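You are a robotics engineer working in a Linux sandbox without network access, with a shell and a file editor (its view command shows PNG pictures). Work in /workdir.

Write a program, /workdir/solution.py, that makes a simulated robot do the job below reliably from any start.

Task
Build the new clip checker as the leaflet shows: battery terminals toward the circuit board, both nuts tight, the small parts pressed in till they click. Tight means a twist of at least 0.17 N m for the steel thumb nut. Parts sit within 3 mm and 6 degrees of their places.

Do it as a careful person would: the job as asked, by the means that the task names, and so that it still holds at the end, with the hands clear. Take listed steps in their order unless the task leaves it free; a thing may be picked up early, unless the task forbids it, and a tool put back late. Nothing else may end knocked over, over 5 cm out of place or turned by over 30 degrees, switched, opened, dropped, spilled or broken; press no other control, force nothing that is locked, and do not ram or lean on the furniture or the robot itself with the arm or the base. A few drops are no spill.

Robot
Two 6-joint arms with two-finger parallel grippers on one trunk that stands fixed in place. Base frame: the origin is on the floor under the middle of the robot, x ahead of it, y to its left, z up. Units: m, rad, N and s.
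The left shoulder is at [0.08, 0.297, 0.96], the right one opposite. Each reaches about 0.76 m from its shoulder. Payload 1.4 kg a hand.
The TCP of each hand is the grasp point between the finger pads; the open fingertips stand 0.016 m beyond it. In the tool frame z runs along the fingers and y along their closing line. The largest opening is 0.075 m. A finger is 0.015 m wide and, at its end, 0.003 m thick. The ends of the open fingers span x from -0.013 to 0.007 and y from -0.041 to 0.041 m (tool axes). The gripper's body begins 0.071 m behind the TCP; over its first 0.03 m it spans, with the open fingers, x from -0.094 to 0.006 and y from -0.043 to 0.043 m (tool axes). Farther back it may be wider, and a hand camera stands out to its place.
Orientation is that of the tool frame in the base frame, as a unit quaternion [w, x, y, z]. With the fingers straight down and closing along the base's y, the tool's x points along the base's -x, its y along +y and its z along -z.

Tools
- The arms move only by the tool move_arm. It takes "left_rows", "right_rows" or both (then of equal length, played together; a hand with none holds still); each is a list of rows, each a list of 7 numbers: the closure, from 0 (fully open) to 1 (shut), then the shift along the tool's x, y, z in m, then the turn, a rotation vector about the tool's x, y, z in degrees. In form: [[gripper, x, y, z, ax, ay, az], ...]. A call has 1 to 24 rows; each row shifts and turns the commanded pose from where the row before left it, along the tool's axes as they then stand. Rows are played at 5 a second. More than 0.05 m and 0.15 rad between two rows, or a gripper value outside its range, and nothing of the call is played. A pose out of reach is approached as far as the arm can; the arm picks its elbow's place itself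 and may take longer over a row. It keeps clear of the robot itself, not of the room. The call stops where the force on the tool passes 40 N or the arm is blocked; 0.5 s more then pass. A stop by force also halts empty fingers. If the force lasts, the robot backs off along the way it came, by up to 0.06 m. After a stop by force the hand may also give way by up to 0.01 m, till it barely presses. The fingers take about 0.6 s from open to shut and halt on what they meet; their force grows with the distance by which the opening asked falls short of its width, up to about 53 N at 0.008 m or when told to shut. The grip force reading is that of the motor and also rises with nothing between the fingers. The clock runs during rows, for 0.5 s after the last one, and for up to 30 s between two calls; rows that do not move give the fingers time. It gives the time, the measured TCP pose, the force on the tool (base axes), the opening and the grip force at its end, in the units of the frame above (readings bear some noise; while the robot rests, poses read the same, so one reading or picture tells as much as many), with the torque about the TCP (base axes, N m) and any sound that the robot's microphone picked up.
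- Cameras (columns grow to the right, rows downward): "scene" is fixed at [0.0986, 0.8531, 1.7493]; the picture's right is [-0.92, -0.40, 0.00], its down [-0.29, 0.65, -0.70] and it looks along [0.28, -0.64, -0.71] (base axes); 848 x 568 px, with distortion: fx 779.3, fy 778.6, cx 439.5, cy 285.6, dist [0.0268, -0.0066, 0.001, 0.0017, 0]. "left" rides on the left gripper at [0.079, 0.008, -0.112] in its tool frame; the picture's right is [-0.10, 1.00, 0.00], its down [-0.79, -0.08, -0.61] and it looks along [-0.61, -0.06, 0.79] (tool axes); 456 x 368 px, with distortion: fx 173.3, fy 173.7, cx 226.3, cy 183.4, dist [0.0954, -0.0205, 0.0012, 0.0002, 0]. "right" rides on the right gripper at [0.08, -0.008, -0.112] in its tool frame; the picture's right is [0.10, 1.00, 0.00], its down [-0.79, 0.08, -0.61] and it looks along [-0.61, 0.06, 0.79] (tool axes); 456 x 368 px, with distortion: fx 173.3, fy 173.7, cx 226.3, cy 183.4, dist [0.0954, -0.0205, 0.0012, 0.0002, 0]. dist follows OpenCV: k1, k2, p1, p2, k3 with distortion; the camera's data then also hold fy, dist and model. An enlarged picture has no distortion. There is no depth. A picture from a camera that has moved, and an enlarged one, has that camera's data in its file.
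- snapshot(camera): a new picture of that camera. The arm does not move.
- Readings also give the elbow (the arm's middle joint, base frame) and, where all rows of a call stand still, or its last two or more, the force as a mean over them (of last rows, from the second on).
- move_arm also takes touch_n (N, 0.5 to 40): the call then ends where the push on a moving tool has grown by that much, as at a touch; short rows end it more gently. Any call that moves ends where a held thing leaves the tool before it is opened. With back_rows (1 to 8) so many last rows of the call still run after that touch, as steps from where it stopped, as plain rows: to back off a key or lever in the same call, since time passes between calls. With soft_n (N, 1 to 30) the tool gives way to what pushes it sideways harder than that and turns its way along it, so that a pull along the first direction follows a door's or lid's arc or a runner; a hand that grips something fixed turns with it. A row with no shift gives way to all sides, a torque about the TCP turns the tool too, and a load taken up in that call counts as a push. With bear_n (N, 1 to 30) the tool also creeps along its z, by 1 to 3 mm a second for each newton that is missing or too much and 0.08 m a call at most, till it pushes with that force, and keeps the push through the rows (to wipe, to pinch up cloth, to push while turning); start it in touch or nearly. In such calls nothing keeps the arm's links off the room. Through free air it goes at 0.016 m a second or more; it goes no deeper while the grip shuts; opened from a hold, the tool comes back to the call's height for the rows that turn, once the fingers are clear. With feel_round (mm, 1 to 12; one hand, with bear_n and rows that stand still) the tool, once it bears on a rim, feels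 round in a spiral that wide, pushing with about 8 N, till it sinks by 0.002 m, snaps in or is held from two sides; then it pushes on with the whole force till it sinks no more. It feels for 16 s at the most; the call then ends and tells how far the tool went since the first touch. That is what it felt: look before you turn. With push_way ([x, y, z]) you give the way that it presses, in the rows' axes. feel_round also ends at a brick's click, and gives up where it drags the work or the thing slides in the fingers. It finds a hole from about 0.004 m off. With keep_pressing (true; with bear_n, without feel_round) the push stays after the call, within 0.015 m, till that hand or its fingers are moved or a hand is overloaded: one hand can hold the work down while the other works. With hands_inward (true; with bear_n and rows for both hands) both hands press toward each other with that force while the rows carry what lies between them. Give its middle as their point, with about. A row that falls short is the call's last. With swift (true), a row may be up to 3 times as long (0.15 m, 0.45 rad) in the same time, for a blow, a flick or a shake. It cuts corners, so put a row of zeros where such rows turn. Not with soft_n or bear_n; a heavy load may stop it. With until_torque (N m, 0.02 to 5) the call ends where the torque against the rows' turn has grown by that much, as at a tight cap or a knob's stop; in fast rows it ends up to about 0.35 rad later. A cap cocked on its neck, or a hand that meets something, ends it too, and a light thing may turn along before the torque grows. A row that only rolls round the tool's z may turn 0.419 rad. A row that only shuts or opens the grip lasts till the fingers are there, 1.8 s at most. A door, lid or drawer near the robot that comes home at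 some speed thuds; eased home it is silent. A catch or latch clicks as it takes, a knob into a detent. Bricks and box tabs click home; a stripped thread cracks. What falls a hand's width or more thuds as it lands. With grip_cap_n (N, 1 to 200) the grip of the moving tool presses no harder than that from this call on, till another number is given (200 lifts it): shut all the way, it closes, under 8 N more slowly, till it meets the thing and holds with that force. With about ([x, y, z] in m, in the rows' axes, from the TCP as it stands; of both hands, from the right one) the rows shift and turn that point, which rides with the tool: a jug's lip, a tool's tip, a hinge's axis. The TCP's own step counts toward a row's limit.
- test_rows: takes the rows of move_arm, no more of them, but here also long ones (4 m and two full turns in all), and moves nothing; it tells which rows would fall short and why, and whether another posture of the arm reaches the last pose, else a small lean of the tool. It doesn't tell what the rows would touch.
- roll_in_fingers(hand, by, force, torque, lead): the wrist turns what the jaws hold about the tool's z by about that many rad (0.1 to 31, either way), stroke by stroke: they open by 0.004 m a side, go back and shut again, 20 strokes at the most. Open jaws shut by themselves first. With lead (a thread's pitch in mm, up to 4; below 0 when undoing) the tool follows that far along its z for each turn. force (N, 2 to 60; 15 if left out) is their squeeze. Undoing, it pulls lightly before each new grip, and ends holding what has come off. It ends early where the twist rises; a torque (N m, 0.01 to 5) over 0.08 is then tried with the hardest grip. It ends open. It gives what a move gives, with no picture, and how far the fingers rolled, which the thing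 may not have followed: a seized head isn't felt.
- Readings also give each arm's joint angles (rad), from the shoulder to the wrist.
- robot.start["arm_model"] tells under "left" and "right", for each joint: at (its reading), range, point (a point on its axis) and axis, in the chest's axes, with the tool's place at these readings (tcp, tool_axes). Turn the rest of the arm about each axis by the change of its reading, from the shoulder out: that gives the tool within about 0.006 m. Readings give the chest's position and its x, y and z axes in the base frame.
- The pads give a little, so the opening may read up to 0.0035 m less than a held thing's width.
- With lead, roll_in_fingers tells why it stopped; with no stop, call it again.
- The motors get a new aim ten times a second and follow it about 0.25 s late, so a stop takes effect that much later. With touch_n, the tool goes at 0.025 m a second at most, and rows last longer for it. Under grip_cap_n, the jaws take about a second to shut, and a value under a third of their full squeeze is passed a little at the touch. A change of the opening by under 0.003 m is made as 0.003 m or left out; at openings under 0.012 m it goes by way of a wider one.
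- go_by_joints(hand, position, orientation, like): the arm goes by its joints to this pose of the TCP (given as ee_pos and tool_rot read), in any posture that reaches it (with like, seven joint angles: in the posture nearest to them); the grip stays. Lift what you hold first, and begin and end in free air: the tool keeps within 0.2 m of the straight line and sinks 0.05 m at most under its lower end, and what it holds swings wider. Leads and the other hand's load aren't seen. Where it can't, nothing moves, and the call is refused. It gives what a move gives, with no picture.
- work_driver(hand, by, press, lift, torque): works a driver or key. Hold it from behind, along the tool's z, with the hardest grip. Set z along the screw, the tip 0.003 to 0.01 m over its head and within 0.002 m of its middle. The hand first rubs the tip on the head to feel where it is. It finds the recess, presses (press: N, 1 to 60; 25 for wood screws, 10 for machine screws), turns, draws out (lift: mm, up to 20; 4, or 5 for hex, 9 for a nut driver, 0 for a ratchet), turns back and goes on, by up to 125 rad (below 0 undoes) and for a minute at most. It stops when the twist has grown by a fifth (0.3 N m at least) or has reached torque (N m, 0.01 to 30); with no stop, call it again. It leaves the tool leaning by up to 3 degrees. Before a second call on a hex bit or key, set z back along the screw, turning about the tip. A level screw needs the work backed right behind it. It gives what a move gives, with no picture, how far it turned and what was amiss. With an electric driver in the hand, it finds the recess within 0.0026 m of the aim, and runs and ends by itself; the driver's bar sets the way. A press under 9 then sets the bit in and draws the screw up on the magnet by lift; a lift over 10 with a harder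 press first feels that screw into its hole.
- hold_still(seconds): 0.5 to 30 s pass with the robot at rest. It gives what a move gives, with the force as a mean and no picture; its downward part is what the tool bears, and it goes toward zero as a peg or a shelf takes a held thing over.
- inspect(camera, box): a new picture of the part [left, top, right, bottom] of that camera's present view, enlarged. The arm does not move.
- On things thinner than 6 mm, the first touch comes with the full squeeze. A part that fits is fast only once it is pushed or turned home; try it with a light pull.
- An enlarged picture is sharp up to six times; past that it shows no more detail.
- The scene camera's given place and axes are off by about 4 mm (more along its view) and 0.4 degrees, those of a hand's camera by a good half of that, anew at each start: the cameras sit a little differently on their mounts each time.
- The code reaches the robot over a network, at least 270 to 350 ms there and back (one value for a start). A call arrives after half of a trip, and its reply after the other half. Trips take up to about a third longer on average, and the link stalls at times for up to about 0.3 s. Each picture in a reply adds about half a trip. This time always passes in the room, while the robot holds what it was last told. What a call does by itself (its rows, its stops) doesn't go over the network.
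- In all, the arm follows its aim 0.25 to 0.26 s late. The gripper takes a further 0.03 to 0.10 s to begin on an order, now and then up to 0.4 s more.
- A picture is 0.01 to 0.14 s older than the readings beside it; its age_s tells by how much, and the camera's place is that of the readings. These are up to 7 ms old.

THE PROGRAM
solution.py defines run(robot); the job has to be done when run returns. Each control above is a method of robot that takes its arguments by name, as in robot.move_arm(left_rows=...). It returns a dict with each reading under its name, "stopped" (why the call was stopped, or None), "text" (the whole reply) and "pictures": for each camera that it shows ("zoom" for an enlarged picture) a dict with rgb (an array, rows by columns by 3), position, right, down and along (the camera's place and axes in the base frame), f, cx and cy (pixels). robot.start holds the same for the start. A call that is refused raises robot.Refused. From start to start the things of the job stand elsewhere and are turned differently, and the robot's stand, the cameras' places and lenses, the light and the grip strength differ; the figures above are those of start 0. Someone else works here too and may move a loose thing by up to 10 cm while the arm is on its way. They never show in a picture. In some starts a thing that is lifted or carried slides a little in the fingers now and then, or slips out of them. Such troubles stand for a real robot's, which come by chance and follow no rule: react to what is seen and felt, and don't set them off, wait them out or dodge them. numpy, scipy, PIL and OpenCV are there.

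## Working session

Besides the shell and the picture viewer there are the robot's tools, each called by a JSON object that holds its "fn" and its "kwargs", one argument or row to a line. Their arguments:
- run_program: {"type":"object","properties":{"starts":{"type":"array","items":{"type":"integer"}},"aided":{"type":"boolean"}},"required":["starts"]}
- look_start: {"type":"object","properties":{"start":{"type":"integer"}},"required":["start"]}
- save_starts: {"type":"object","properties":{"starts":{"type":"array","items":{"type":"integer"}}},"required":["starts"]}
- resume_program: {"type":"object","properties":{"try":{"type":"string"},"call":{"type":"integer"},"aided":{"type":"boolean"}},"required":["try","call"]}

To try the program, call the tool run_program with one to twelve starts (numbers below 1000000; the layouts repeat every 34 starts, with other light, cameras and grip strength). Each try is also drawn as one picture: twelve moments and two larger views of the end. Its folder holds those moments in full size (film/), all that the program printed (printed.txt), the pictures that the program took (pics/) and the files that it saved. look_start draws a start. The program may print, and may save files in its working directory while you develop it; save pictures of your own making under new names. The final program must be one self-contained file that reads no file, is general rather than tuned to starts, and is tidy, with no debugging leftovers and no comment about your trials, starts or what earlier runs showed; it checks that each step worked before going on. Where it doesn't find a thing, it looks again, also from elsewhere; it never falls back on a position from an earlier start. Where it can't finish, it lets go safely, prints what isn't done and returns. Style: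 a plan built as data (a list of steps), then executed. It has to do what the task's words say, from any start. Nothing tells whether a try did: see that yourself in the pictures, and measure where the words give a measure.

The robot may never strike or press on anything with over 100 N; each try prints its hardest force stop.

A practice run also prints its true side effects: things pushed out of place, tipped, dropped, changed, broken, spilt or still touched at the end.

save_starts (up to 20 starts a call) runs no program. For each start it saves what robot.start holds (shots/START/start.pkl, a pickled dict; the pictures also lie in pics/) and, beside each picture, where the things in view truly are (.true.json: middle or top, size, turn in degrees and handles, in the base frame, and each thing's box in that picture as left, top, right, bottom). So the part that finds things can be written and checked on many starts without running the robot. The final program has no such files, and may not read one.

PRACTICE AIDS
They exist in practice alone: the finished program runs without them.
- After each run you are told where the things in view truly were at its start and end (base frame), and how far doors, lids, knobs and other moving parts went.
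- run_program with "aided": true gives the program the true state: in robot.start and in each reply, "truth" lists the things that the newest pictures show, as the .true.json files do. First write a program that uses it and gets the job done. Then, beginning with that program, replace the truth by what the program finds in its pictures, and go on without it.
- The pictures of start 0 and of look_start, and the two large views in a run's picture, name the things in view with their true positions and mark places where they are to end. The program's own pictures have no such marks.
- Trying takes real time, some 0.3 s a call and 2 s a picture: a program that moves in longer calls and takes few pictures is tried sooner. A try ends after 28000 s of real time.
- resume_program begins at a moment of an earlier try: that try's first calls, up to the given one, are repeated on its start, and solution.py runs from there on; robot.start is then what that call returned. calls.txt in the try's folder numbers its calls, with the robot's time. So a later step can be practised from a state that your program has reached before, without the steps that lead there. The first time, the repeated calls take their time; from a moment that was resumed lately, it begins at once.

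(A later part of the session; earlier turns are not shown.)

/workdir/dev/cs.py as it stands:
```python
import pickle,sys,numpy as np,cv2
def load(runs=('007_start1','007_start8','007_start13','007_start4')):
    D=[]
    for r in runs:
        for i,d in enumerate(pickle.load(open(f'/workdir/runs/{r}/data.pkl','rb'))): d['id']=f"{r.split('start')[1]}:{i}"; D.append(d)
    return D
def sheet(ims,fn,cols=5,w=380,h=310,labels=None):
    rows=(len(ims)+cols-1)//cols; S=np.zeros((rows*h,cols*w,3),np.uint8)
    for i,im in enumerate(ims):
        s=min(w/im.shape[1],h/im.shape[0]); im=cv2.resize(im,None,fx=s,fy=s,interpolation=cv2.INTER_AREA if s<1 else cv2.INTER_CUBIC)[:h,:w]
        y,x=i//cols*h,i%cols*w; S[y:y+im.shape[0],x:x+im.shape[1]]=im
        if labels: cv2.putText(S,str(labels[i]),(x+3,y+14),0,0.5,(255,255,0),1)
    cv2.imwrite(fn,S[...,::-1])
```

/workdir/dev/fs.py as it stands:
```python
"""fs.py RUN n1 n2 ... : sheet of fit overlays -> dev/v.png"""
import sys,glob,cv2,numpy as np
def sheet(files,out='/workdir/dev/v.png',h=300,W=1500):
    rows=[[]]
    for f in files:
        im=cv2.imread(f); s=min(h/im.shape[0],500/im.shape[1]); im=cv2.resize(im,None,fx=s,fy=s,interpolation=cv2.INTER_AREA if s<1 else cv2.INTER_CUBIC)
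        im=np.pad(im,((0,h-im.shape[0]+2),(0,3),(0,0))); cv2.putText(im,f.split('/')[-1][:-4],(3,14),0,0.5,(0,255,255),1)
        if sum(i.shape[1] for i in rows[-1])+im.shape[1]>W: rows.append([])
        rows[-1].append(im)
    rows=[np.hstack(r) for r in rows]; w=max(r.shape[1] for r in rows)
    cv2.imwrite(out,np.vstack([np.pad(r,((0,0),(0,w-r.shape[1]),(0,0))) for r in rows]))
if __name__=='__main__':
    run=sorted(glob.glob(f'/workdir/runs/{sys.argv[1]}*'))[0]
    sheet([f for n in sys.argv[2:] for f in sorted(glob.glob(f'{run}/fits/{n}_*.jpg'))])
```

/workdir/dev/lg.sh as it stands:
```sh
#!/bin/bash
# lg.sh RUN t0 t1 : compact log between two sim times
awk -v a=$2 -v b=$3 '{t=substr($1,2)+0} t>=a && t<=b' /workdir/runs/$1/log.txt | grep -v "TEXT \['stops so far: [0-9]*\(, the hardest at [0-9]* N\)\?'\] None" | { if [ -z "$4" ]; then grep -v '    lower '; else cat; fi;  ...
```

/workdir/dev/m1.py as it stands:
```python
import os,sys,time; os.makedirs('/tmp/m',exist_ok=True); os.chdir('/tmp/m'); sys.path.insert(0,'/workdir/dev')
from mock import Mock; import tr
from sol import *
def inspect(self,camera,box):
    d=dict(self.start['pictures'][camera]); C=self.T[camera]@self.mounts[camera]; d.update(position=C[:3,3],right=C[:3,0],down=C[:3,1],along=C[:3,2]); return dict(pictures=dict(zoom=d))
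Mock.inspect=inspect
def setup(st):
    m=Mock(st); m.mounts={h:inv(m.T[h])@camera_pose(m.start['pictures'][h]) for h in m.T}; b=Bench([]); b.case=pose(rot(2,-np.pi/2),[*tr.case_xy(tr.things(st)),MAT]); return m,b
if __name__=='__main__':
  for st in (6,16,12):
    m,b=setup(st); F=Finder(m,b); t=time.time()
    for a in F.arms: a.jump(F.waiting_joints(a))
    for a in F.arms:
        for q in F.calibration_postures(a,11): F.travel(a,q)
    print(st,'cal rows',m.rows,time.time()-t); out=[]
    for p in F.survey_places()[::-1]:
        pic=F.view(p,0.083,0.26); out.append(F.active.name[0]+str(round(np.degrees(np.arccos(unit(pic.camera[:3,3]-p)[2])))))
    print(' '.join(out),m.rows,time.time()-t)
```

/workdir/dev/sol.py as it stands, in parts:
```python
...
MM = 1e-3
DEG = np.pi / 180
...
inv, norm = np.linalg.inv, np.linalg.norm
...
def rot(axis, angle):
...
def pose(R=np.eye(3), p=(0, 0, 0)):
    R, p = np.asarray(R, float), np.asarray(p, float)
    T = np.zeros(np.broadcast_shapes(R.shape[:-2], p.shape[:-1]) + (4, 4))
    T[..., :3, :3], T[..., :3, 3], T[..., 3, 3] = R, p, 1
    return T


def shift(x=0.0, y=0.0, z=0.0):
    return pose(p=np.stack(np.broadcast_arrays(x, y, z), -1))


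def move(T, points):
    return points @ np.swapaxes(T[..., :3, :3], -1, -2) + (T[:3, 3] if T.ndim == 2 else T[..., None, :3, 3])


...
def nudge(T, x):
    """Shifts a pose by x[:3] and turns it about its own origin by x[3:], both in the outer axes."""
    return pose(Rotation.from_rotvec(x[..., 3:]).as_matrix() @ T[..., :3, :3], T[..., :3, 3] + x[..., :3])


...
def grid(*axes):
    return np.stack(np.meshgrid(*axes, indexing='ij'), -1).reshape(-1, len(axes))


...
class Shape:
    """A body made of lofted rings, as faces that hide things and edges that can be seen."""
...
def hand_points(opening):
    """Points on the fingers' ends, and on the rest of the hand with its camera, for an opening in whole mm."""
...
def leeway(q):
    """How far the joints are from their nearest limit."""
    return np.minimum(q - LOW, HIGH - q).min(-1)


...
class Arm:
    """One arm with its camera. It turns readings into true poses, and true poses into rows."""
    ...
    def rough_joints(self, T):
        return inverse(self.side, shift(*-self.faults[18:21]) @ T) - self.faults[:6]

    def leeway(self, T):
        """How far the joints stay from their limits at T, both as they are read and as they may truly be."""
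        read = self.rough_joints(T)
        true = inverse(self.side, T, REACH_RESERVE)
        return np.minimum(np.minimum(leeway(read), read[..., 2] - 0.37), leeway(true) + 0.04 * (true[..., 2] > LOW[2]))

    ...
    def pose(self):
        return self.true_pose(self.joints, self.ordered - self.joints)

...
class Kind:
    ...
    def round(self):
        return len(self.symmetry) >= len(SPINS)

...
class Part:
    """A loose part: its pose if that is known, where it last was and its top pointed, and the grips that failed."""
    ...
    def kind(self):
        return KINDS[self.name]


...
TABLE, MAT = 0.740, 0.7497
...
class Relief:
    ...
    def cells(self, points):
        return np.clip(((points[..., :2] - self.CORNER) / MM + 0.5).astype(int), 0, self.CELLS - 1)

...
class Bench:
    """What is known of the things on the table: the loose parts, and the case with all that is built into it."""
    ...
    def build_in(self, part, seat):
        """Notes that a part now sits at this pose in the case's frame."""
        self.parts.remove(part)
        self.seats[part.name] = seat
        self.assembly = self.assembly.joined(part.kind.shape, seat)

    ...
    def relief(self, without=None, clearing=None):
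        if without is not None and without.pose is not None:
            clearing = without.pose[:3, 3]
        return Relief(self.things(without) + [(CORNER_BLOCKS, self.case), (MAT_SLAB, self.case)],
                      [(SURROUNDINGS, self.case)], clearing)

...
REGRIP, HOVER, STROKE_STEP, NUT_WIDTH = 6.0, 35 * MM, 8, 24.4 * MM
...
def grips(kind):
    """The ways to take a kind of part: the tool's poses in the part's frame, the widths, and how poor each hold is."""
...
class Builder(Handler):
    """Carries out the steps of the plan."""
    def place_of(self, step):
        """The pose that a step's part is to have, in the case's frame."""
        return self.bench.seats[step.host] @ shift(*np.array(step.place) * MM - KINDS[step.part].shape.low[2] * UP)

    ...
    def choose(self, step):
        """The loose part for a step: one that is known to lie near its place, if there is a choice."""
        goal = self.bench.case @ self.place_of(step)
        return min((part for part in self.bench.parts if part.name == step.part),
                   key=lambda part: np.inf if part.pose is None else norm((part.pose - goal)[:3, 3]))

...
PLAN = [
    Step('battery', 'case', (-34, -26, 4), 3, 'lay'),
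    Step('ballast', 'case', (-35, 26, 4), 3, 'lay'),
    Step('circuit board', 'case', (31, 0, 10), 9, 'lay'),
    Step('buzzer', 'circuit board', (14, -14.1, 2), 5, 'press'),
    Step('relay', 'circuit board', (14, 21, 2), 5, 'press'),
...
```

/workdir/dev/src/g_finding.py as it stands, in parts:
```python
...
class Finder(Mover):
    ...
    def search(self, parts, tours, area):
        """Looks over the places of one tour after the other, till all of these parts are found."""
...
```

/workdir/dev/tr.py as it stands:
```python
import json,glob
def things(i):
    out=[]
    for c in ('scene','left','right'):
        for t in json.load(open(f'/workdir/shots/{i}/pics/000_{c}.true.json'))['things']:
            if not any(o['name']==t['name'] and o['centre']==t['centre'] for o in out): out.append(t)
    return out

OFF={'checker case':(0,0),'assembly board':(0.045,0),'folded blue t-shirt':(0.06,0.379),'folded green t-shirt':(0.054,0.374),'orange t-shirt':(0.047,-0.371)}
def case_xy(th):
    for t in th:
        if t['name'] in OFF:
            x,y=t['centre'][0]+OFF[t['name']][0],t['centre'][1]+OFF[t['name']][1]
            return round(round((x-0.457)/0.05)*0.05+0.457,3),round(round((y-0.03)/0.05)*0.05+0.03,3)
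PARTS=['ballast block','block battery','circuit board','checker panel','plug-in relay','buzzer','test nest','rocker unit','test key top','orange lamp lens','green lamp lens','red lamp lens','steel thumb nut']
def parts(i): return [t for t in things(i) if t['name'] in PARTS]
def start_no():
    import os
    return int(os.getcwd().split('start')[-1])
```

```bash
cd /workdir; W=170 dev/lg.sh 033_start4 2825 2932 | grep -v "case \["; head -c 600 runs/033_start10/calls.txt; echo; awk '$1+0>=508 && $1+0<=522' runs/033_start10/calls.txt | cut -c1-260;  python3 dev/fs.py 033_start4 200 201 202 203 204 205 206 208 210 214 215 216
```

```text
[2825s] STEP 11 red lens cpu 246.1112 real 4689.0957
[2825s] ROUTE red lens left cost 17.5675 [2.62 2.33 inf 0. ] direct False lean 40.0014 o3 tip [-1.09 0. -1.86]
[2839s] fit200 sight red lens [246] share 0.58 len 82 at [569.9 67.6 746.7] tilt 91.3 moved [ 0.59 2.19 -0.27 -0.98 -0.95 -0.31]
[2851s] at grip: miss [ 0.64 0.14 -0.04 -0.04 -0.04 0.06] F [-0.8 0.1 0.3]
[2853s] shut: opening 12.2 of 14.0 moved [ 0.7 0.09 0.08 0.01 -0.05 -0.03] grip force 40.7
[2856s] fit201 held red lens [247] share 0.54 len 69 at [570.4 63.4 777.6] tilt 94.8 moved [-2.62 0.23 3.89 0.95 -3.36 0.92] o122
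[2856s] give False [286.13 248. 759.77] tilt 12.0 lean 41.3796 o3 q [0.15 1.05 1.46 1.35 1.47 0.15]
[2870s] fit202 held red lens [248] share 0.60 len 66 at [284.6 245.3 790.9] tilt 14.9 moved [-1.52 -0.36 2.48 -1.21 -2.3 -1.79] o122
[2891s] fit203 sight red lens [249] share 0.52 len 86 at [287. 246.2 751.6] tilt 3.0 moved [ 1.5 -0.53 -7.12 0.68 -2.96 0.19]
[2891s] ROUTE red lens left cost 1.5533 [0. 1.55 0. 0. ] direct True lean 0.0 o3 tip [ 2.5 0. -2.6]
[2899s] fit204 sight red lens [250] share 0.65 len 84 at [289.6 245.5 758.6] tilt 1.6 moved [ 2.01 -0.89 -0.13 1.62 0.01 2.67]
[2912s] at grip: miss [-0.29 -0.12 -0.2 0.04 0.21 -0.12] F [-1.9 -0.4 1. ]
[2915s] shut: opening 12.4 of 14.0 moved [-0.3 -0.25 -0.58 0.05 0.2 -0.15] grip force 39.5
[2918s] fit205 held red lens [251] share 0.62 len 63 at [290.7 243.7 792.3] tilt 1.5 moved [ 1.42 -0. -0.36 0.11 0.04 0.27] o124
[2918s] give True [385.11 64.08 801.7 ] tilt 0.0 lean 0.1157 o3 q [ 0.64 0.84 1.3 1. 1.55 -0.11]
[2927s] fit206 held red lens [252] share 0.45 len 73 at [383.6 64.6 841.6] tilt 3.9 moved [ 1.86 0.26 -2.91 0.33 -3.59 0.95] o124
[2932s] fit208 held red lens [254] share 0.56 len 91 at [381. 62.4 818.7] tilt 7.9 moved [ 4.64 0.16 -7.28 0.52 -7.61 0.71] o124
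1 1.9 s go_by_joints
2 3.9 s go_by_joints
3 6.0 s go_by_joints
4 6.3 s inspect
5 12.9 s move_arm
6 13.2 s inspect
7 13.7 s inspect
8 20.0 s move_arm
9 20.3 s inspect
10 24.2 s move_arm
11 24.5 s inspect
12 29.8 s move_arm
13 30.2 s inspect
14 35.6 s move_arm
15 36.0 s inspect
16 42.3 s move_arm
17 44.5 s move_arm
18 44.8 s inspect
19 50.0 s move_arm
20 50.4 s inspect
21 55.7 s move_arm
22 56.1 s inspect
23 60.8 s move_arm
24 61.1 s inspect
25 66.0 s move_arm
26 66.3 s inspect
27 71.8 s move_arm
28 72.1 s inspect
29 81.2 s move_arm
30 85.7 s move_arm
31 90.2 s move_arm
32 90.5 s inspect
33 91.0
508 1017.4 s move_arm
509 1018.4 s move_arm
510 1019.4 s move_arm
511 1021.5 s move_arm
512 1023.7 s move_arm
513 1028.2 s move_arm
514 1030.6 s move_arm
515 1033.2 s move_arm
516 1034.2 s move_arm
517 1035.3 s move_arm
518 1036.4 s move_arm
519 1037.4 s move_arm
520 1038.5 s move_arm
521 1039.5 s move_arm
522 1040.6 s move_arm
```

View /workdir/dev/v.png

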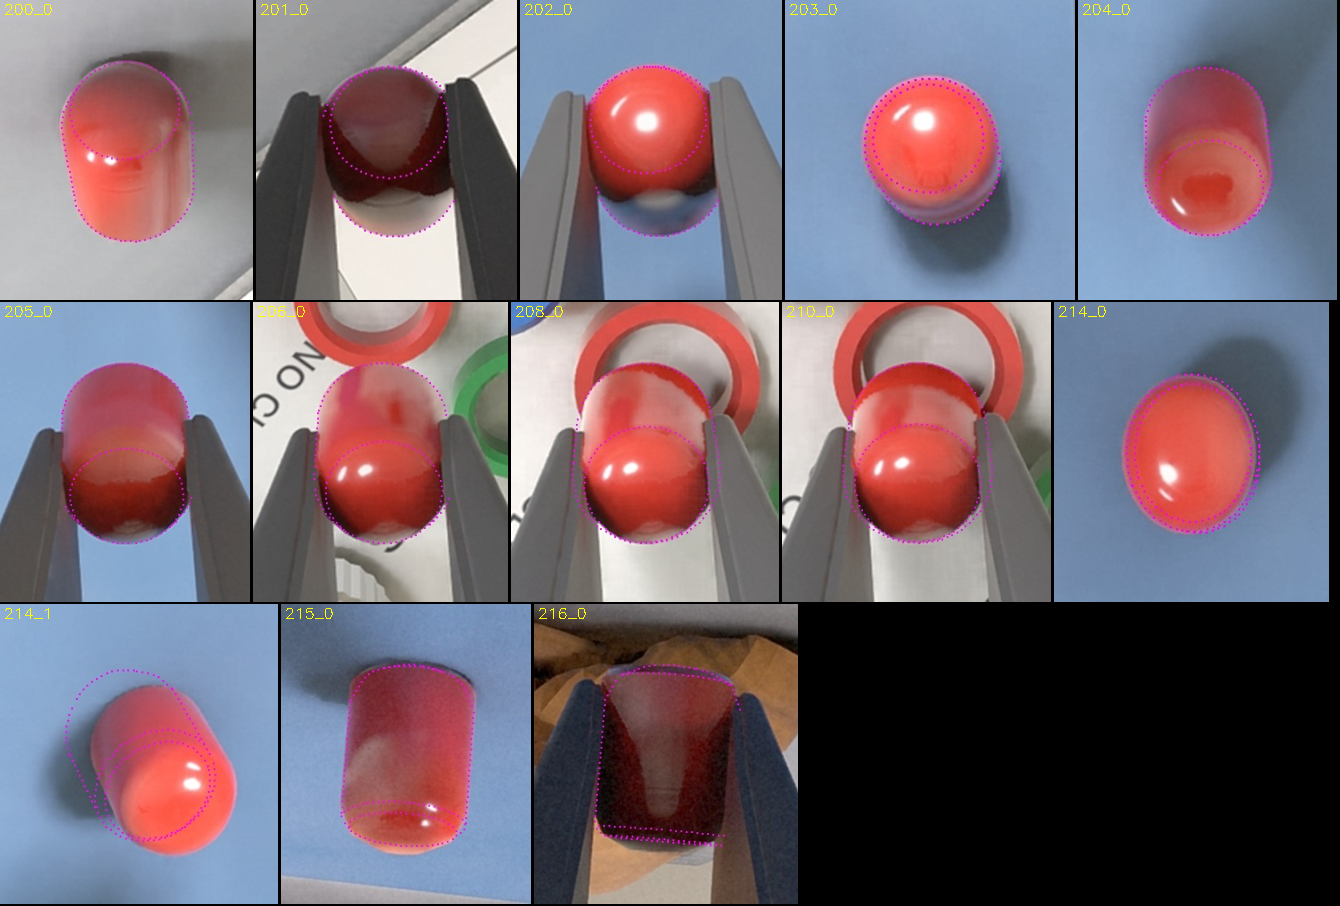

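```bash
cd /workdir; W=170 dev/lg.sh 033_start4 505 935 | grep -v "case \[\|lead"; cd runs; python3 - <<'E'
import re,glob,collections,numpy as np
np.set_printoptions(precision=1,suppress=True)
D=collections.defaultdict(list); s=np.array([-0.55,0,0.835]); p=np.array([0.835,0,0.55])
for f in sorted(glob.glob('03[0-3]_start*/log.txt')):
    first=False; low=False
    for l in open(f):
        if 'shut:' in l: first=True; low=False
        if 'lowered' in l: low=True
        m=re.search(r'fit(\d+) held (.*) pics .* share ([\d.]+) len (\d+) .* moved \[(.*)\]',l)
        if m:
            v=np.array(m.group(5).split(),float); name=m.group(2).split()[-1]
            D[name,'first' if first else 'pecked' if low else 'later'].append((v[:3]@p,v[:3]@s,v[1],v[4]))
            if not first and not low and (abs(v[:3]@p)>0.7 or abs(v[4])>4): print(f[:11],m.group(1),m.group(2),m.group(3),v)
            first=False
for k in sorted(D):
    a=np.array(D[k]); print(k,len(a),'perp/along/y/rot mean',a.mean(0),'sd',a.std(0),'max',abs(a).max(0))
E
```

```text
[505s] missing []
[505s] missing []
[505s] STEP 0 battery cpu 80.0942 real 603.1503
[505s] ROUTE battery left cost 2.8002 [0.31 0.6 1.89 0. ] direct True lean 20.0008 o62 tip [-1.5 -2.48 -1.97]
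[525s] fit18 sight battery [76] share 0.74 len 314 at [ 360. -125.3 757.7] tilt 179.2 moved [ 3.53 -0.75 -0.51 0.04 0.76 0.23]
[538s] at grip: miss [ 0.36 0.06 0.58 -0.07 0.04 0.14] F [ 0.7 -0.4 0.8]
[540s] shut: opening 47.8 of 46.0 moved [ 0.06 0.78 -2.47 0.23 0.06 -0.08] grip force 26.2
[543s] fit19 held battery [77] share 0.80 len 353 at [ 360.2 -122.3 791.2] tilt 178.9 moved [-1.38 1.26 -2.87 0.35 -0.16 0.11] o478
[543s] give True [374.47 119.96 762.2 ] tilt 0.0 lean 19.8472 o62 q [0.54 0.51 2.06 0.28 1.73 0.55]
[554s] fit20 held battery [78] share 0.80 len 334 at [374.9 117.8 800.6] tilt 179.8 moved [-0.15 0.1 0.23 -0.33 -0.04 -0.22] o478
[559s] fit22 held battery [80] share 0.76 len 227 at [375.6 120.8 771.6] tilt 179.7 moved [-0.08 -0.03 0.1 -0.01 -0.14 0.08] o478
[572s] lowered 4.0977 miss [-0.12 0.41 4.1 ]
[575s] fit24 held battery [82] share 0.76 len 224 at [374.9 121.2 769.8] tilt 179.5 moved [-0.01 -0.03 0.01 -0.09 -0.05 -0.01] o478
[588s] lowered 5.6664 miss [ 0.84 -1.49 5.67]
[591s] fit26 held battery [84] share 0.76 len 223 at [374.7 122.5 769.4] tilt 179.2 moved [-0.1 0.02 0.13 -0.07 -0.06 -0.02] o478
[606s] lowered 4.2413 miss [-0.97 -0.02 4.24]
[609s] fit28 held battery [86] share 0.75 len 232 at [376.7 121.6 770.1] tilt 179.0 moved [ 0.07 -0.02 -0.11 0.17 0.05 0.17] o478
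[626s] lowered 1.9473 miss [-1.55 -0.8 1.95]
[644s] fit32 measure battery [88, 89] share 0.58 len 334 at [373.5 119.7 761.2] tilt 3.7 off [ 0.29 -0.98 -1.03 3.68 0.38 -0.3 ]
[644s] ROUTE battery left cost 2.4856 [0.84 0.64 1. 0. ] direct True lean 13.6808 o62 tip [-1.5 3.13 -0.46]
[668s] at grip: miss [ 0.85 -0.32 0.12 -0.05 -0.19 -0.16] F [-0.1 -0.4 0.8]
[671s] shut: opening 53.6 of 46.0 moved [ 0.82 -0.66 -0.51 -0.49 -0.09 0.05] grip force 25.9
[673s] TEXT ['stopped in row 5 (left hand): the held thing left the tool; the commanded pose is now the measured one
[703s] TROUBLE the left arm was stopped: stopped in row 5 (left hand): the held thing left the tool; the commanded pose is now the measured one
[749s] fit40 stray battery [95, 96] share 0.36 len 327 at [370.8 127.6 779.5] tilt 174.0 colour True
[749s] ROUTE battery left cost 2.6311 [1.54 0.39 0.7 0. ] direct True lean 5.9707 o34 tip [-4.5 0. -1. ]
[769s] at grip: miss [-0.36 -0.49 -0.35 0.03 -0.05 0.07] F [ 0.2 -0.1 0. ]
[772s] shut: o of 26.0 moved [-0.22 -0.19 -0.48 0.04 -0.02 0.03] grip force 0.1
[782s] TROUBLE the battery is not held as planned
[827s] fit48 stray battery [102, 103] share 0.40 len 384 at [375.9 121.3 767.1] tilt 178.0 colour True
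[827s] ROUTE battery left cost 2.0299 [0.71 0.62 0.7 0. ] direct True lean 1.9731 o42 tip [-4.5 0. -1. ]
[852s] at grip: miss [-0.18 -0.17 -0.45 -0.17 0.09 0.1 ] F [-1.4 0.7 0.3]
[854s] shut: opening 25.0 of 26.0 moved [-2.13 0.35 -0.78 -0.1 0.68 0.04] grip force 26.6
[858s] fit50 held battery [105] share 0.59 len 333 at [372.1 120.1 796.4] tilt 177.3 moved [ 1.91 0.12 3.22 0.27 3.7 -0.62] o25
[858s] give True [374.47 120.55 763.83] tilt 4.0 lean 0.3926 o42 q [0.39 0.55 1.96 0.64 1.54 1.98]
[861s] fit51 held battery [106] share 0.59 len 336 at [371.9 122.5 794.9] tilt 177.0 moved [-0.16 0.01 0.28 0.44 -0.19 0.04] o25
[865s] fit53 held battery [108] share 0.58 len 336 at [372. 122.7 772.7] tilt 176.3 moved [-0.01 -0.03 0.05 0.6 0.04 0.08] o25
[879s] lowered 3.9632 miss [ 1.42 -0.51 3.96]
[882s] fit55 held battery [110] share 0.58 len 332 at [372.7 122.6 771.5] tilt 176.2 moved [-0.08 -0.04 0.1 -0.68 -0.22 -0.15] o25
[897s] lowered 3.3599 miss [1.29 0.19 3.36]
[900s] fit57 held battery [112] share 0.59 len 334 at [374. 122. 772.9] tilt 176.6 moved [-0.09 0.06 0.14 -0.02 -0.41 -0.12] o25
[918s] lowered -1.6031 miss [-1.43 0.25 -1.6 ]
[935s] fit61 measure battery [114, 115] share 0.58 len 351 at [373.6 120.5 761.7] tilt 1.4 off [-0.54 -0.83 -0.54 -0.96 0.99 -0.65]
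[935s] STEP 1 ballast cpu 135.0496 real 1276.8955
[935s] ROUTE ballast right cost 7.4116 [0.6 2.47 4.34 0. ] direct True lean 20.0003 o46 tip [1.11 0. 5.72]
032_start17 161 relay 0.65 [ 2.5  0.3 -1.3 -0.5 11.2  0.7]
032_start19 64 ballast 0.46 [ 0.4  0.1  1.4  0.2 -4.3  0.6]
032_start19 230 red lens 0.48 [-0.4  0.   2.3 -1.  12.  -0.4]
032_start19 272 orange lens 0.54 [-0.2 -0.1  0.8 -0.5  6.6 -0.6]
032_start6/ 243 green lens 0.51 [ 0.1 -0.  -0.  -1.6  6.6  0.7]
032_start6/ 255 orange lens 0.56 [-0.2  0.   0.3 -1.1  4.2  0.1]
033_start10 184 red lens 0.54 [-1.8 -0.2  2.8 -0.5  4.  -0. ]
033_start17 89 relay 0.81 [ 1.5  0.1  0.6 -0.9 10.8 -0.2]
033_start17 250 green lens 0.46 [ 0.1  0.  -0.2 -0.1  7.6  0.6]
033_start4/ 208 red lens 0.56 [ 4.6  0.2 -7.3  0.5 -7.6  0.7]
('ballast', 'first') 30 perp/along/y/rot mean [-1.  -0.1 -0.   0.1] sd [1.6 1.  0.1 1.3] max [5.3 2.  0.3 6.4]
('ballast', 'later') 47 perp/along/y/rot mean [ 0.  -0.1  0.  -0. ] sd [0.2 0.4 0.1 0.7] max [1.1 1.1 0.2 4.3]
('ballast', 'pecked') 14 perp/along/y/rot mean [-0.   0.1 -0.  -0.2] sd [0.1 0.7 0.1 0.5] max [0.3 1.6 0.1 1.2]
('battery', 'first') 19 perp/along/y/rot mean [-1.  -0.1  0.6  0.6] sd [1.8 1.2 0.7 1.6] max [5.4 2.6 1.5 4.1]
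('battery', 'later') 36 perp/along/y/rot mean [ 0.  -0.1  0.   0.1] sd [0.1 0.6 0.1 0.4] max [0.1 1.8 0.5 1.4]
('battery', 'pecked') 15 perp/along/y/rot mean [-0.   0.2 -0.  -0.1] sd [0.  0.4 0.1 0.2] max [0.1 1.7 0.2 0.5]
('board', 'first') 13 perp/along/y/rot mean [-0.9 -0.6 -0.  -0.3] sd [1.2 1.3 0.1 0.2] max [3.3 3.6 0.3 0.5]
('board', 'later') 25 perp/along/y/rot mean [-0.  0. -0.  0.] sd [0.  0.2 0.  0.2] max [0.1 0.5 0.1 0.5]
('board', 'pecked') 1 perp/along/y/rot mean [ 0.  -0.1  0.   0.2] sd [0. 0. 0. 0.] max [0.  0.1 0.  0.2]
('buzzer', 'first') 19 perp/along/y/rot mean [ 0.   0.3  0.1 -0. ] sd [1.  1.7 0.1 0.3] max [2.3 3.3 0.2 0.6]
('buzzer', 'later') 32 perp/along/y/rot mean [-0.  -0.2 -0.  -0. ] sd [0.  0.4 0.  0.4] max [0.1 1.  0.1 1. ]
('buzzer', 'pecked') 5 perp/along/y/rot mean [-0.   0.  -0.  -0.1] sd [0.  0.  0.  0.1] max [0.  0.1 0.  0.2]
('lens', 'first') 76 perp/along/y/rot mean [-0.  -0.7  0.1 -0.4] sd [0.9 2.2 0.2 3.8] max [ 2.5  7.5  0.7 14.3]
('lens', 'later') 98 perp/along/y/rot mean [ 0.  -0.2 -0.   0.5] sd [0.2 1.9 0.2 2.5] max [ 1.   8.6  0.8 12. ]
('lens', 'pecked') 12 perp/along/y/rot mean [-0.  -0.1  0.  -0.4] sd [0.  0.5 0.  1.6] max [0.1 0.9 0.1 3.9]
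('nest', 'first') 9 perp/along/y/rot mean [-0.1 -0.1  0.1 -0.6] sd [0.9 1.1 0.1 1.4] max [2.3 1.9 0.1 4.1]
('nest', 'later') 18 perp/along/y/rot mean [ 0.   0.1 -0.   0. ] sd [0.2 0.6 0.1 1.1] max [0.6 1.6 0.1 3.2]
('nest', 'pecked') 5 perp/along/y/rot mean [ 0.  -0.1 -0.   0.2] sd [0.1 0.1 0.  0.4] max [0.2 0.3 0.1 1.1]
('nut', 'first') 27 perp/along/y/rot mean [-0.   0.1  0.1 -0. ] sd [1.1 1.  0.1 1.1] max [3.4 3.1 0.2 4.5]
('nut', 'later') 53 perp/along/y/rot mean [ 0.   0.2 -0.  -0. ] sd [0.1 0.4 0.  0.4] max [0.2 2.5 0.1 2.5]
('nut', 'pecked') 10 perp/along/y/rot mean [-0.  -0.  -0.  -0.2] sd [0.  0.  0.  0.5] max [0.1 0.1 0.1 1.4]
('panel', 'first') 19 perp/along/y/rot mean [-0.3 -0.2 -0.1 -0.1] sd [0.8 1.2 0.1 0.3] max [2.6 3.3 0.2 1. ]
('panel', 'later') 41 perp/along/y/rot mean [ 0. -0.  0.  0.] sd [0.1 0.1 0.  0.1] max [0.2 0.3 0.1 0.2]
('panel', 'pecked') 8 perp/along/y/rot mean [ 0.  0.  0. -0.] sd [0.  0.1 0.  0.1] max [0.  0.1 0.  0.2]
('relay', 'first') 31 perp/along/y/rot mean [-0.4  0.2  0.1  1.1] sd [1.  2.  0.3 1.8] max [2.8 7.2 0.6 9.6]
('relay', 'later') 47 perp/along/y/rot mean [ 0.1 -0.1 -0.   0.3] sd [0.3 1.  0.2 2.4] max [ 1.6  2.5  0.5 11.2]
('relay', 'pecked') 10 perp/along/y/rot mean [ 0.   0.1 -0.   0. ] sd [0.  0.2 0.2 0.1] max [0.1 0.5 0.3 0.1]
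('rocker', 'first') 13 perp/along/y/rot mean [0.2 0.3 0.1 0.7] sd [1.3 1.4 0.1 1.3] max [3.2 2.5 0.2 3.8]
('rocker', 'later') 22 perp/along/y/rot mean [0.  0.  0.  0.2] sd [0.1 0.9 0.1 1.1] max [0.3 2.6 0.3 3.6]
('top', 'first') 33 perp/along/y/rot mean [-0.2  0.1  0.1  0.1] sd [0.9 1.  0.1 0.4] max [2.6 1.9 0.5 1.6]
('top', 'later') 50 perp/along/y/rot mean [ 0.  -0.   0.   0.1] sd [0.1 0.3 0.1 0.4] max [0.3 0.7 0.3 2.4]
('top', 'pecked') 4 perp/along/y/rot mean [ 0. -0. -0.  0.] sd [0. 0. 0. 0.] max [0.  0.1 0.  0.1]
```

```bash
cd /workdir/runs; python3 - <<'E'
import re,glob,collections,numpy as np
np.set_printoptions(precision=1,suppress=True,linewidth=200)
D=collections.defaultdict(list); first=[]
for f in sorted(glob.glob('03[2-3]_start*/log.txt')):
    seq=[]; name=None; prev=''
    for l in open(f):
        if 'ROUTE' in l or 'STEP' in l or 'DONE' in l:
            if seq: D[name].append(seq); seq=[]
            m=re.search(r'ROUTE (.*) (left|right)',l)
            if m: name=m.group(1).split()[-1]
        m=re.search(r'lowered ([-\d.]+) miss \[(.*)\]',l)
        if m: seq.append(float(m.group(1)))
        m=re.search(r'    lower \[(.*?)\]',l)
        if m and ' case pics' in prev: first.append(np.hypot(*np.array(m.group(1).split(),float)[:2]))
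        if 'TEXT' not in l: prev=l
for k in D: print(k,len(D[k]),'pecks',collections.Counter(len(s) for s in D[k]).most_common(),'last heights',np.percentile([s[-1] for s in D[k]],[5,25,50,75,95]))
print('first lateral',len(first),np.percentile(first,[50,75,90,97,100]))
E
W=200 /workdir/dev/lg.sh 033_start17 1044 1205 all | grep -v "case \[" | tail -32
```

```text
battery 17 pecks [(1, 10), (3, 3), (2, 2), (5, 1), (4, 1)] last heights [-1.7 -1.4 -0.1  1.9  2.8]
ballast 16 pecks [(1, 11), (3, 3), (5, 2)] last heights [-1.7 -1.4 -0.   1.7  3.5]
board 12 pecks [(1, 11), (2, 1)] last heights [-0.8 -0.5 -0.2 -0.1  0.7]
buzzer 13 pecks [(1, 11), (3, 1), (4, 1)] last heights [-1.4 -0.6 -0.4  1.1  3.7]
relay 16 pecks [(1, 12), (2, 2), (4, 1), (6, 1)] last heights [-1.  -0.7  0.4  1.7  5.6]
panel 13 pecks [(1, 11), (4, 1), (6, 1)] last heights [-0.8 -0.1  0.4  0.9 12.3]
nut 22 pecks [(1, 16), (3, 4), (2, 2)] last heights [-0.5  0.2  0.8  1.8  2.4]
top 16 pecks [(1, 15), (5, 1)] last heights [-2.5 -1.8 -0.9  2.   2.3]
rocker 9 pecks [(1, 9)] last heights [-2.1 -1.3 -1.2  0.3  2.1]
nest 9 pecks [(1, 6), (3, 2), (2, 1)] last heights [-1.4 -1.3 -1.2 -0.3  0.7]
lens 26 pecks [(1, 21), (3, 2), (2, 2), (6, 1)] last heights [-1.6 -0.   1.2  1.8  7.1]
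first lateral 323 [ 0.9  1.5  2.1  2.7 12.2]
[1113s] lower [0.01 0.57 2.04] lag 2.6625 F [-0.7 -0.9 1.3]
[1114s] lower [-0.47 0.66 -0.62] lag 1.5662 F [-0.9 0.3 0.3]
[1115s] lower [-0.16 0.55 -1.17] lag 2.1532 F [-1. -0.2 2.1]
[1116s] lower [ 0.04 0.31 -1.35] lag 3.4074 F [-2.1 0.5 2. ]
[1117s] lower [ 0.77 0.38 -1.46] lag 4.7987 F [ 0.1 -0.7 2.9]
[1118s] lower [ 0.44 -0.42 -1.4 ] lag 6.3295 F [ 3.9 -1.2 2.2]
[1119s] lower [ 0.32 -0.76 -1.96] lag 7.2697 F [-0.2 0.4 4.7]
[1126s] fit69 sight relay [123] share 0.75 len 122 at [366.1 128.7 756.7] tilt 90.1 moved [-1.56 0.96 -0.5 0.17 -0.09 0.11]
[1126s] ROUTE relay left cost 9.4859 [2.15 0.68 6.66 0. ] direct True lean 45.0 o35 tip [-0.71 0. 0.71]
[1141s] fit70 sight relay [124] share 0.74 len 118 at [369.3 125.4 760.7] tilt 90.0 moved [ 3.34 -3.28 3.55 -0.36 -0.08 0.37]
[1153s] at grip: miss [ 0.33 -1.46 -0.08 -0.14 -0.21 -0.26] F [-1.8 -1. 2.9]
[1155s] shut: opening 18.1 of 19.0 moved [ 0.46 -1.55 -0.06 -0.08 -0.21 -0.36] grip force 50.0
[1158s] fit71 held relay [125] share 0.60 len 104 at [368.3 124. 792.5] tilt 89.7 moved [ 0.23 0.04 -0.23 2.49 -0.28 0.84] o181
[1158s] give True [523.99 -17.92 772.53] tilt 3.0 lean 41.7664 o35 q [ 0.47 0.96 1.26 0.4 0.94 -0.92]
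[1172s] fit72 held relay [126] share 0.64 len 104 at [523.8 -21.3 812.3] tilt 3.0 moved [-0.02 -0.29 -0.19 1.33 -0.19 1.33] o181
[1177s] fit74 held relay [128] share 0.70 len 100 at [522.1 -18.9 778.9] tilt 3.0 moved [ 0.36 0.08 -0.45 0.28 0.31 0.18] o181
[1186s] lower [-0.38 -0.63 7.75] lag -4.3881 F [ 1.6 0.3 -0.1]
[1188s] lower [ 0.23 -0.88 8.08] lag -2.6593 F [ 1.2 -0.6 -0.6]
[1189s] lower [ 0.9 -0.43 7.58] lag -1.4389 F [ 1.4 0.3 -0.3]
[1190s] lower [ 0.57 -0.23 8.55] lag -0.1184 F [-1.9 1.1 -0.1]
[1191s] lower [ 0.96 -0.53 8.74] lag 1.3953 F [ 1.3 -0.4 0.6]
[1192s] lower [ 0.97 -2.1 8.58] lag 2.1375 F [-10. 4.4 2.6]
[1193s] lower [ 1.5 -0.86 8.17] lag 3.2227 F [ 2.6 -1.6 0.8]
[1194s] lower [ 0.16 -0.82 5.44] lag 2.5762 F [ 5.6 -2.8 -2. ]
[1195s] lower [-0.06 -0.71 4.13] lag 2.252 F [-3.2 0.9 -0.1]
[1196s] lower [ 0.59 -0.27 4.43] lag 3.8708 F [-0.8 0. 0.8]
[1197s] lower [ 0.78 -0.51 4.14] lag 5.0789 F [ 1. -0.4 2.7]
[1198s] lower [ 0.77 -0.39 4.3 ] lag 6.7769 F [ 4.4 -0.6 1.1]
[1200s] lower [ 0.97 -0.13 3.54] lag 7.6098 F [-6.1 2.9 2.2]
[1201s] lower [ 1.37 -0.23 3.71] lag 9.3448 F [-1.3 0.9 1.8]
[1201s] lowered 3.714 miss [ 1.37 -0.23 3.71]
[1203s] fit76 held relay [130] share 0.68 len 99 at [521.5 -19.7 777.8] tilt 3.3 moved [-0.05 -0.18 0.07 0.7 -0.02 0.45] o181
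```

```bash
cd /workdir/dev; cat t41.py | head -30; cat > t62.py <<'E'
"""best possible clearance for gripping a part behind the case"""
from sv import *
from scipy.spatial import cKDTree
def load(fn):
    S=pickle.load(open(fn,'rb')); b=Bench([Part(n,T) for n,T in S['parts']]); b.case=S['case']
    if 'lofts' in S: b.assembly=Shape(*S['lofts']); b.seats=S['seats']
    st=pickle.load(open('/workdir/shots/0/start.pkl','rb')); R=type('R',(),dict(start=st)); arms=[Arm(R,n) for n in('left','right')]
    for a in arms: a.faults,a.eye=S['arms'][a.name]
    return b,arms
def built(b,upto):
    F=Builder.__new__(Builder); F.bench=b
    for s in PLAN[:upto]:
        if s.part in [p.name for p in b.parts]: b.build_in(F.choose(s),F.place_of(s))
if __name__=='__main__':
  for fn,name,upto in (('/workdir/runs/033_start12/state/11.pkl','red lens',0),('/workdir/dry/5.pkl','orange lens',13)):
    b,arms=load(fn); built(b,upto); part=[p for p in b.parts if p.name==name][0]; T=part.pose
    print(name,'in case frame',move(inv(b.case),T[:3,3])*1e3,'axis',T[:3,2],'at',T[:3,3])
    rel=b.relief(part); c=rel.cells(T[:3,3]); ij=grid(np.arange(c[0]-170,c[0]+100),np.arange(c[1]-130,c[1]+130)); h=rel.exact[tuple(ij.T)]
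    P=np.c_[rel.CORNER+ij*MM,h][h>MAT+1e-3]; P=np.concatenate([np.c_[P[:,:2],np.maximum(P[:,2]-d,MAT)] for d in np.arange(0,0.05,0.002)]); tree=cKDTree(np.unique(P,axis=0))
    T=T@pose(rot(2,np.arctan2(T[2,1],T[2,0]))); seats,widths,flaws=grips(part.kind); alike=pose(part.kind.symmetry)
    for sw in (0,-15,15,-30,30,-45,45):
        poses=nudge(T,np.r_[0,0,0,0,0,sw*DEG])@alike; tools=(poses[:,None]@seats).reshape(-1,4,4); w=np.tile(widths,len(alike)); fl=np.tile(flaws,len(alike))
        ok=(tools[:,2,2]<-0.55)&(abs(tools[:,2,1])<0.55)
        for arm in arms:
            for lee in (0.05,0.0):
                k=np.nonzero(ok)[0]; k=k[arm.leeway(tools[k])>lee]
                if not len(k): continue
                res=[]
                for ww in np.unique(w[k]):
                    kk=k[w[k]==ww]; pts=np.concatenate(hand_points(round(ww/MM)+6)); X=move(tools[kk],pts); keep=X[...,2].min(1)>MAT-0.001; kk=kk[keep]; X=X[keep]
                    if len(kk): d=tree.query(X.reshape(-1,3),distance_upper_bound=0.012)[0].reshape(len(kk),-1).min(1); j=np.argmax(np.minimum(d,0.012)-fl[kk]*1e-4); res.append((round(d[j]*1e3,1),ww,round(fl[kk[j]],1),'lean',round(np.arccos(-tools[kk[j],2,2])/DEG),'hover lee',arm.leeway(shift(z=HOVER)@tools[kk[j]]).round(2),arm.rough_joints(tools[kk[j]]).round(2)))
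                print(sw,arm.name,lee,[r for r in res if r[0]>1.3])
E
python3 t62.py 2>&1 | sed 's/np.float64//g' | grep -v '\[\]$' | cut -c1-250
```

```text
from m1 import *
import pickle
def make(st,built):
    m=Mock(st); m.mounts={h:inv(m.T[h])@camera_pose(m.start['pictures'][h]) for h in m.T}
    F=Builder(m,Bench([Part(s.part) for s in PLAN])); load_state(F,f'/workdir/dry/{st}.pkl')
    for step in PLAN[:built]: F.bench.build_in(F.choose(step),F.place_of(step))
    return F
def report(st,k,built):
    F=make(st,built); step=PLAN[k]; part=[p for p in F.bench.parts if p.name==step.part][0]; print('==',st,part.name,'built',built,'z axis',part.pose[:3,2].round(2),'x axis',part.pose[:3,0].round(2), move(inv(F.bench.case),part.pose[:3,3])*1e3)
    goal=F.bench.case@shift(*step.place)@shift(z=0) if 0 else None
    G=make(st,k); r=Route(F.arms,G.bench,G.choose(step),G.bench.case@G.place_of(step),(3,),0); print('finish',r.finish.min(1)); r.relief=F.bench.relief(part)
    T=part.pose
    if part.kind.round: T = T @ pose(rot(2, np.arctan2(T[2, 1], T[2, 0])))
    for sw in (0,-15,15,-30,30):
        poses=nudge(T,np.r_[0,0,0,0,0,sw*DEG])@r.alike
        tools=(poses[:,None]@r.seats).reshape(-1,4,4); w=np.tile(r.widths,len(poses)); ok=(tools[:,2,2]<-0.4)&(abs(tools[:,2,1])<0.75)
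        print(' swivel',sw,'cost',r.efforts(poses,0.55)[0].min((0,2)),r.efforts(poses,0.55,-4.5e-3)[0].min((0,2)))
        for a in F.arms:
          for W in np.unique(r.widths):
            t=tools[ok&(w==W)&(a.leeway(tools)>0.02)]
            if not len(t): continue
            ends,rest=r.relief.room(a,t,W+0.006,r.relief.exact); j=np.argmax(np.minimum(ends,rest))
            if min(ends[j],rest[j])>-0.006: print('   ',a.name,round(W*1e3),'lean',np.degrees(np.arccos(-t[j,2,2])).round(),'slope',t[j,2,1].round(2),'ends',(ends[j]*1e3).round(1),'rest',(rest[j]*1e3).round(1),'leeway',a.leeway(t[j]).round(2),a.leeway(shift(z=HOVER)@t[j]).round(2),a.rough_joints(t[j]))
if __name__=='__main__':
    report(5,13,0); report(5,13,13); report(12,5,5)
red lens in case frame [44.11 79.48  6.99] axis [-0.23 -0.97  0.  ] at [ 0.59 -0.11  0.76]
orange lens in case frame [ 9.85 86.79  6.99] axis [-0.99  0.15  0.  ] at [0.64 0.02 0.76]
```

```bash
cd /workdir/dev; sed -i 's/if r\[0\]>1.3\]/]/' t62.py; python3 t62.py 2>&1 | sed 's/np.float64//g' | grep -v '\[\]$' | cut -c1-250
```

```text
red lens in case frame [44.11 79.48  6.99] axis [-0.23 -0.97  0.  ] at [ 0.59 -0.11  0.76]
0 right 0.05 [((0.4), (0.014), (1.2), 'lean', 35, 'hover lee', (0.49), array([ 0.25,  1.15,  0.94,  0.74,  1.05, -0.94])), ((0.5), (0.018000000000000002), (2.5), 'lean', 30, 'hover lee', (0.72), array([0.4 , 1.05, 1.13, 0.51, 1.88, 0.63]))]
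0 right 0.0 [((0.4), (0.014), (1.2), 'lean', 35, 'hover lee', (0.49), array([ 0.25,  1.15,  0.94,  0.74,  1.05, -0.94])), ((0.5), (0.018000000000000002), (2.5), 'lean', 30, 'hover lee', (0.72), array([0.4 , 1.05, 1.13, 0.51, 1.88, 0.63]))]
-15 left 0.05 [((0.2), (0.018000000000000002), (2.5), 'lean', 45, 'hover lee', (0.07), array([0.68, 1.45, 0.48, 0.48, 1.68, 0.14]))]
-15 left 0.0 [((0.3), (0.018000000000000002), (2.5), 'lean', 45, 'hover lee', (-0.07), array([0.68, 1.49, 0.39, 0.52, 1.68, 0.14]))]
-15 right 0.05 [((0.5), (0.014), (1.3), 'lean', 35, 'hover lee', (0.74), array([ 0.27,  1.05,  1.15,  0.48,  1.15, -0.64])), ((0.4), (0.018000000000000002), (2.5), 'lean', 30, 'hover lee', (0.54), array([0.42, 1.11, 0.99, 0.68, 1.99, 0.91]))]
-15 right 0.0 [((0.5), (0.014), (1.3), 'lean', 35, 'hover lee', (0.74), array([ 0.27,  1.05,  1.15,  0.48,  1.15, -0.64])), ((0.4), (0.018000000000000002), (2.5), 'lean', 30, 'hover lee', (0.54), array([0.42, 1.11, 0.99, 0.68, 1.99, 0.91]))]
15 right 0.05 [((0.3), (0.014), (0.8), 'lean', 15, 'hover lee', (0.16), array([0.3 , 1.03, 1.15, 0.69, 1.65, 1.9 ])), ((0.4), (0.018000000000000002), (2.5), 'lean', 30, 'hover lee', (0.81), array([0.38, 1.01, 1.21, 0.4 , 1.75, 0.37]))]
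15 right 0.0 [((0.3), (0.014), (0.8), 'lean', 15, 'hover lee', (0.16), array([0.3 , 1.03, 1.15, 0.69, 1.65, 1.9 ])), ((0.4), (0.018000000000000002), (2.5), 'lean', 30, 'hover lee', (0.81), array([0.38, 1.01, 1.21, 0.4 , 1.75, 0.37]))]
-30 left 0.05 [((0.3), (0.018000000000000002), (2.5), 'lean', 45, 'hover lee', (0.02), array([ 0.64,  1.47,  0.44,  0.49,  1.47, -0.07]))]
-30 left 0.0 [((0.3), (0.018000000000000002), (2.5), 'lean', 45, 'hover lee', (0.02), array([ 0.64,  1.47,  0.44,  0.49,  1.47, -0.07]))]
-30 right 0.05 [((0.5), (0.014), (1.2), 'lean', 35, 'hover lee', (0.91), array([ 0.29,  0.98,  1.31,  0.3 ,  1.29, -0.38])), ((0.3), (0.018000000000000002), (2.5), 'lean', 30, 'hover lee', (-0.02), array([0.44, 1.23, 0.74, 0.93, 2.07, 1.2 ]))]
-30 right 0.0 [((0.5), (0.014), (1.2), 'lean', 35, 'hover lee', (0.91), array([ 0.29,  0.98,  1.31,  0.3 ,  1.29, -0.38])), ((0.3), (0.018000000000000002), (2.5), 'lean', 30, 'hover lee', (-0.02), array([0.44, 1.23, 0.74, 0.93, 2.07, 1.2 ]))]
30 right 0.05 [((0.4), (0.014), (0.9), 'lean', 15, 'hover lee', (0.59), array([ 0.44,  1.1 ,  1.02,  0.74,  1.62, -1.36])), ((0.5), (0.018000000000000002), (2.5), 'lean', 30, 'hover lee', (0.84), array([0.35, 0.99, 1.24, 0.36, 1.61, 0.12]))]
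30 right 0.0 [((0.4), (0.014), (0.9), 'lean', 15, 'hover lee', (0.59), array([ 0.44,  1.1 ,  1.02,  0.74,  1.62, -1.36])), ((0.5), (0.018000000000000002), (2.5), 'lean', 30, 'hover lee', (0.84), array([0.35, 0.99, 1.24, 0.36, 1.61, 0.12]))]
-45 right 0.05 [((0.8), (0.014), (1.3), 'lean', 20, 'hover lee', (-0.02), array([ 0.34,  1.22,  0.74,  0.82,  1.51, -0.13]))]
-45 right 0.0 [((0.8), (0.014), (1.3), 'lean', 20, 'hover lee', (-0.02), array([ 0.34,  1.22,  0.74,  0.82,  1.51, -0.13]))]
45 left 0.05 [((0.2), (0.014), (1.2), 'lean', 50, 'hover lee', (0.25), array([ 0.59,  1.4 ,  0.63,  0.33,  1.23, -0.27]))]
45 left 0.0 [((0.2), (0.014), (1.2), 'lean', 50, 'hover lee', (0.25), array([ 0.59,  1.4 ,  0.63,  0.33,  1.23, -0.27]))]
45 right 0.05 [((0.5), (0.014), (1.0), 'lean', 15, 'hover lee', (0.43), array([0.25, 1.15, 0.91, 0.81, 1.51, 1.34])), ((0.5), (0.018000000000000002), (2.5), 'lean', 30, 'hover lee', (0.84), array([ 0.33,  0.99,  1.24,  0.38,  1.47, -0.13]))]
45 right 0.0 [((0.5), (0.014), (1.0), 'lean', 15, 'hover lee', (0.43), array([0.25, 1.15, 0.91, 0.81, 1.51, 1.34])), ((0.5), (0.018000000000000002), (2.5), 'lean', 30, 'hover lee', (0.84), array([ 0.33,  0.99,  1.24,  0.38,  1.47, -0.13]))]
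orange lens in case frame [ 9.85 86.79  6.99] axis [-0.99  0.15  0.  ] at [0.64 0.02 0.76]
0 left 0.05 [((0.5), (0.014), (1.2), 'lean', 40, 'hover lee', (-0.02), array([0.49, 1.35, 0.62, 0.51, 1.79, 0.31]))]
0 left 0.0 [((0.5), (0.014), (1.2), 'lean', 40, 'hover lee', (-0.02), array([0.49, 1.35, 0.62, 0.51, 1.79, 0.31]))]
-15 left 0.05 [((0.5), (0.014), (1.2), 'lean', 40, 'hover lee', (0.3), array([0.46, 1.3 , 0.72, 0.42, 1.61, 0.08]))]
-15 left 0.0 [((0.5), (0.014), (1.2), 'lean', 40, 'hover lee', (0.3), array([0.46, 1.3 , 0.72, 0.42, 1.61, 0.08]))]
15 left 0.05 [((0.3), (0.014), (1.8), 'lean', 45, 'hover lee', (0.24), array([0.54, 1.33, 0.68, 0.46, 2.02, 0.54]))]
15 left 0.0 [((0.3), (0.014), (1.8), 'lean', 45, 'hover lee', (0.24), array([0.54, 1.33, 0.68, 0.46, 2.02, 0.54]))]
15 right 0.05 [((0.3), (0.014), (1.8), 'lean', 45, 'hover lee', (-0.02), array([0.57, 1.32, 0.7 , 0.33, 1.87, 0.31]))]
15 right 0.0 [((0.3), (0.014), (1.8), 'lean', 45, 'hover lee', (-0.02), array([0.57, 1.32, 0.7 , 0.33, 1.87, 0.31]))]
-30 left 0.05 [((0.6), (0.014), (2.3), 'lean', 40, 'hover lee', (-0.02), array([ 0.42,  1.34,  0.63,  0.49,  1.42, -0.15]))]
-30 left 0.0 [((0.6), (0.014), (2.3), 'lean', 40, 'hover lee', (-0.02), array([ 0.42,  1.34,  0.63,  0.49,  1.42, -0.15]))]
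-30 right 0.05 [((0.4), (0.018000000000000002), (2.5), 'lean', 45, 'hover lee', (-0.02), array([ 0.45,  1.33,  0.68,  0.35,  1.24, -0.36]))]
-30 right 0.0 [((0.4), (0.018000000000000002), (2.5), 'lean', 45, 'hover lee', (-0.02), array([ 0.45,  1.33,  0.68,  0.35,  1.24, -0.36]))]
30 right 0.05 [((0.4), (0.014), (1.6), 'lean', 50, 'hover lee', (0.61), array([0.54, 1.21, 0.99, 0.02, 1.67, 0.08]))]
30 right 0.0 [((0.4), (0.014), (1.6), 'lean', 50, 'hover lee', (0.61), array([0.54, 1.21, 0.99, 0.02, 1.67, 0.08]))]
-45 left 0.05 [((0.3), (0.014), (1.2), 'lean', 45, 'hover lee', (0.36), array([ 0.38,  1.3 ,  0.76,  0.38,  1.19, -0.37]))]
-45 left 0.0 [((0.3), (0.014), (1.2), 'lean', 45, 'hover lee', (0.36), array([ 0.38,  1.3 ,  0.76,  0.38,  1.19, -0.37]))]
-45 right 0.05 [((0.4), (0.018000000000000002), (2.5), 'lean', 45, 'hover lee', (0.39), array([ 0.49,  1.25,  0.84,  0.21,  1.45, -0.13]))]
-45 right 0.0 [((0.4), (0.018000000000000002), (2.5), 'lean', 45, 'hover lee', (0.39), array([ 0.49,  1.25,  0.84,  0.21,  1.45, -0.13]))]
45 left 0.05 [((0.4), (0.018000000000000002), (2.5), 'lean', 45, 'hover lee', (0.4), array([ 0.38,  1.28,  0.8 ,  0.36,  1.19, -0.37]))]
45 left 0.0 [((0.4), (0.018000000000000002), (2.5), 'lean', 45, 'hover lee', (0.4), array([ 0.38,  1.28,  0.8 ,  0.36,  1.19, -0.37]))]
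45 right 0.05 [((0.5), (0.014), (1.3), 'lean', 45, 'hover lee', (0.41), array([ 0.49,  1.26,  0.85,  0.21,  1.45, -0.13]))]
45 right 0.0 [((0.5), (0.014), (1.3), 'lean', 45, 'hover lee', (0.41), array([ 0.49,  1.26,  0.85,  0.21,  1.45, -0.13]))]
```

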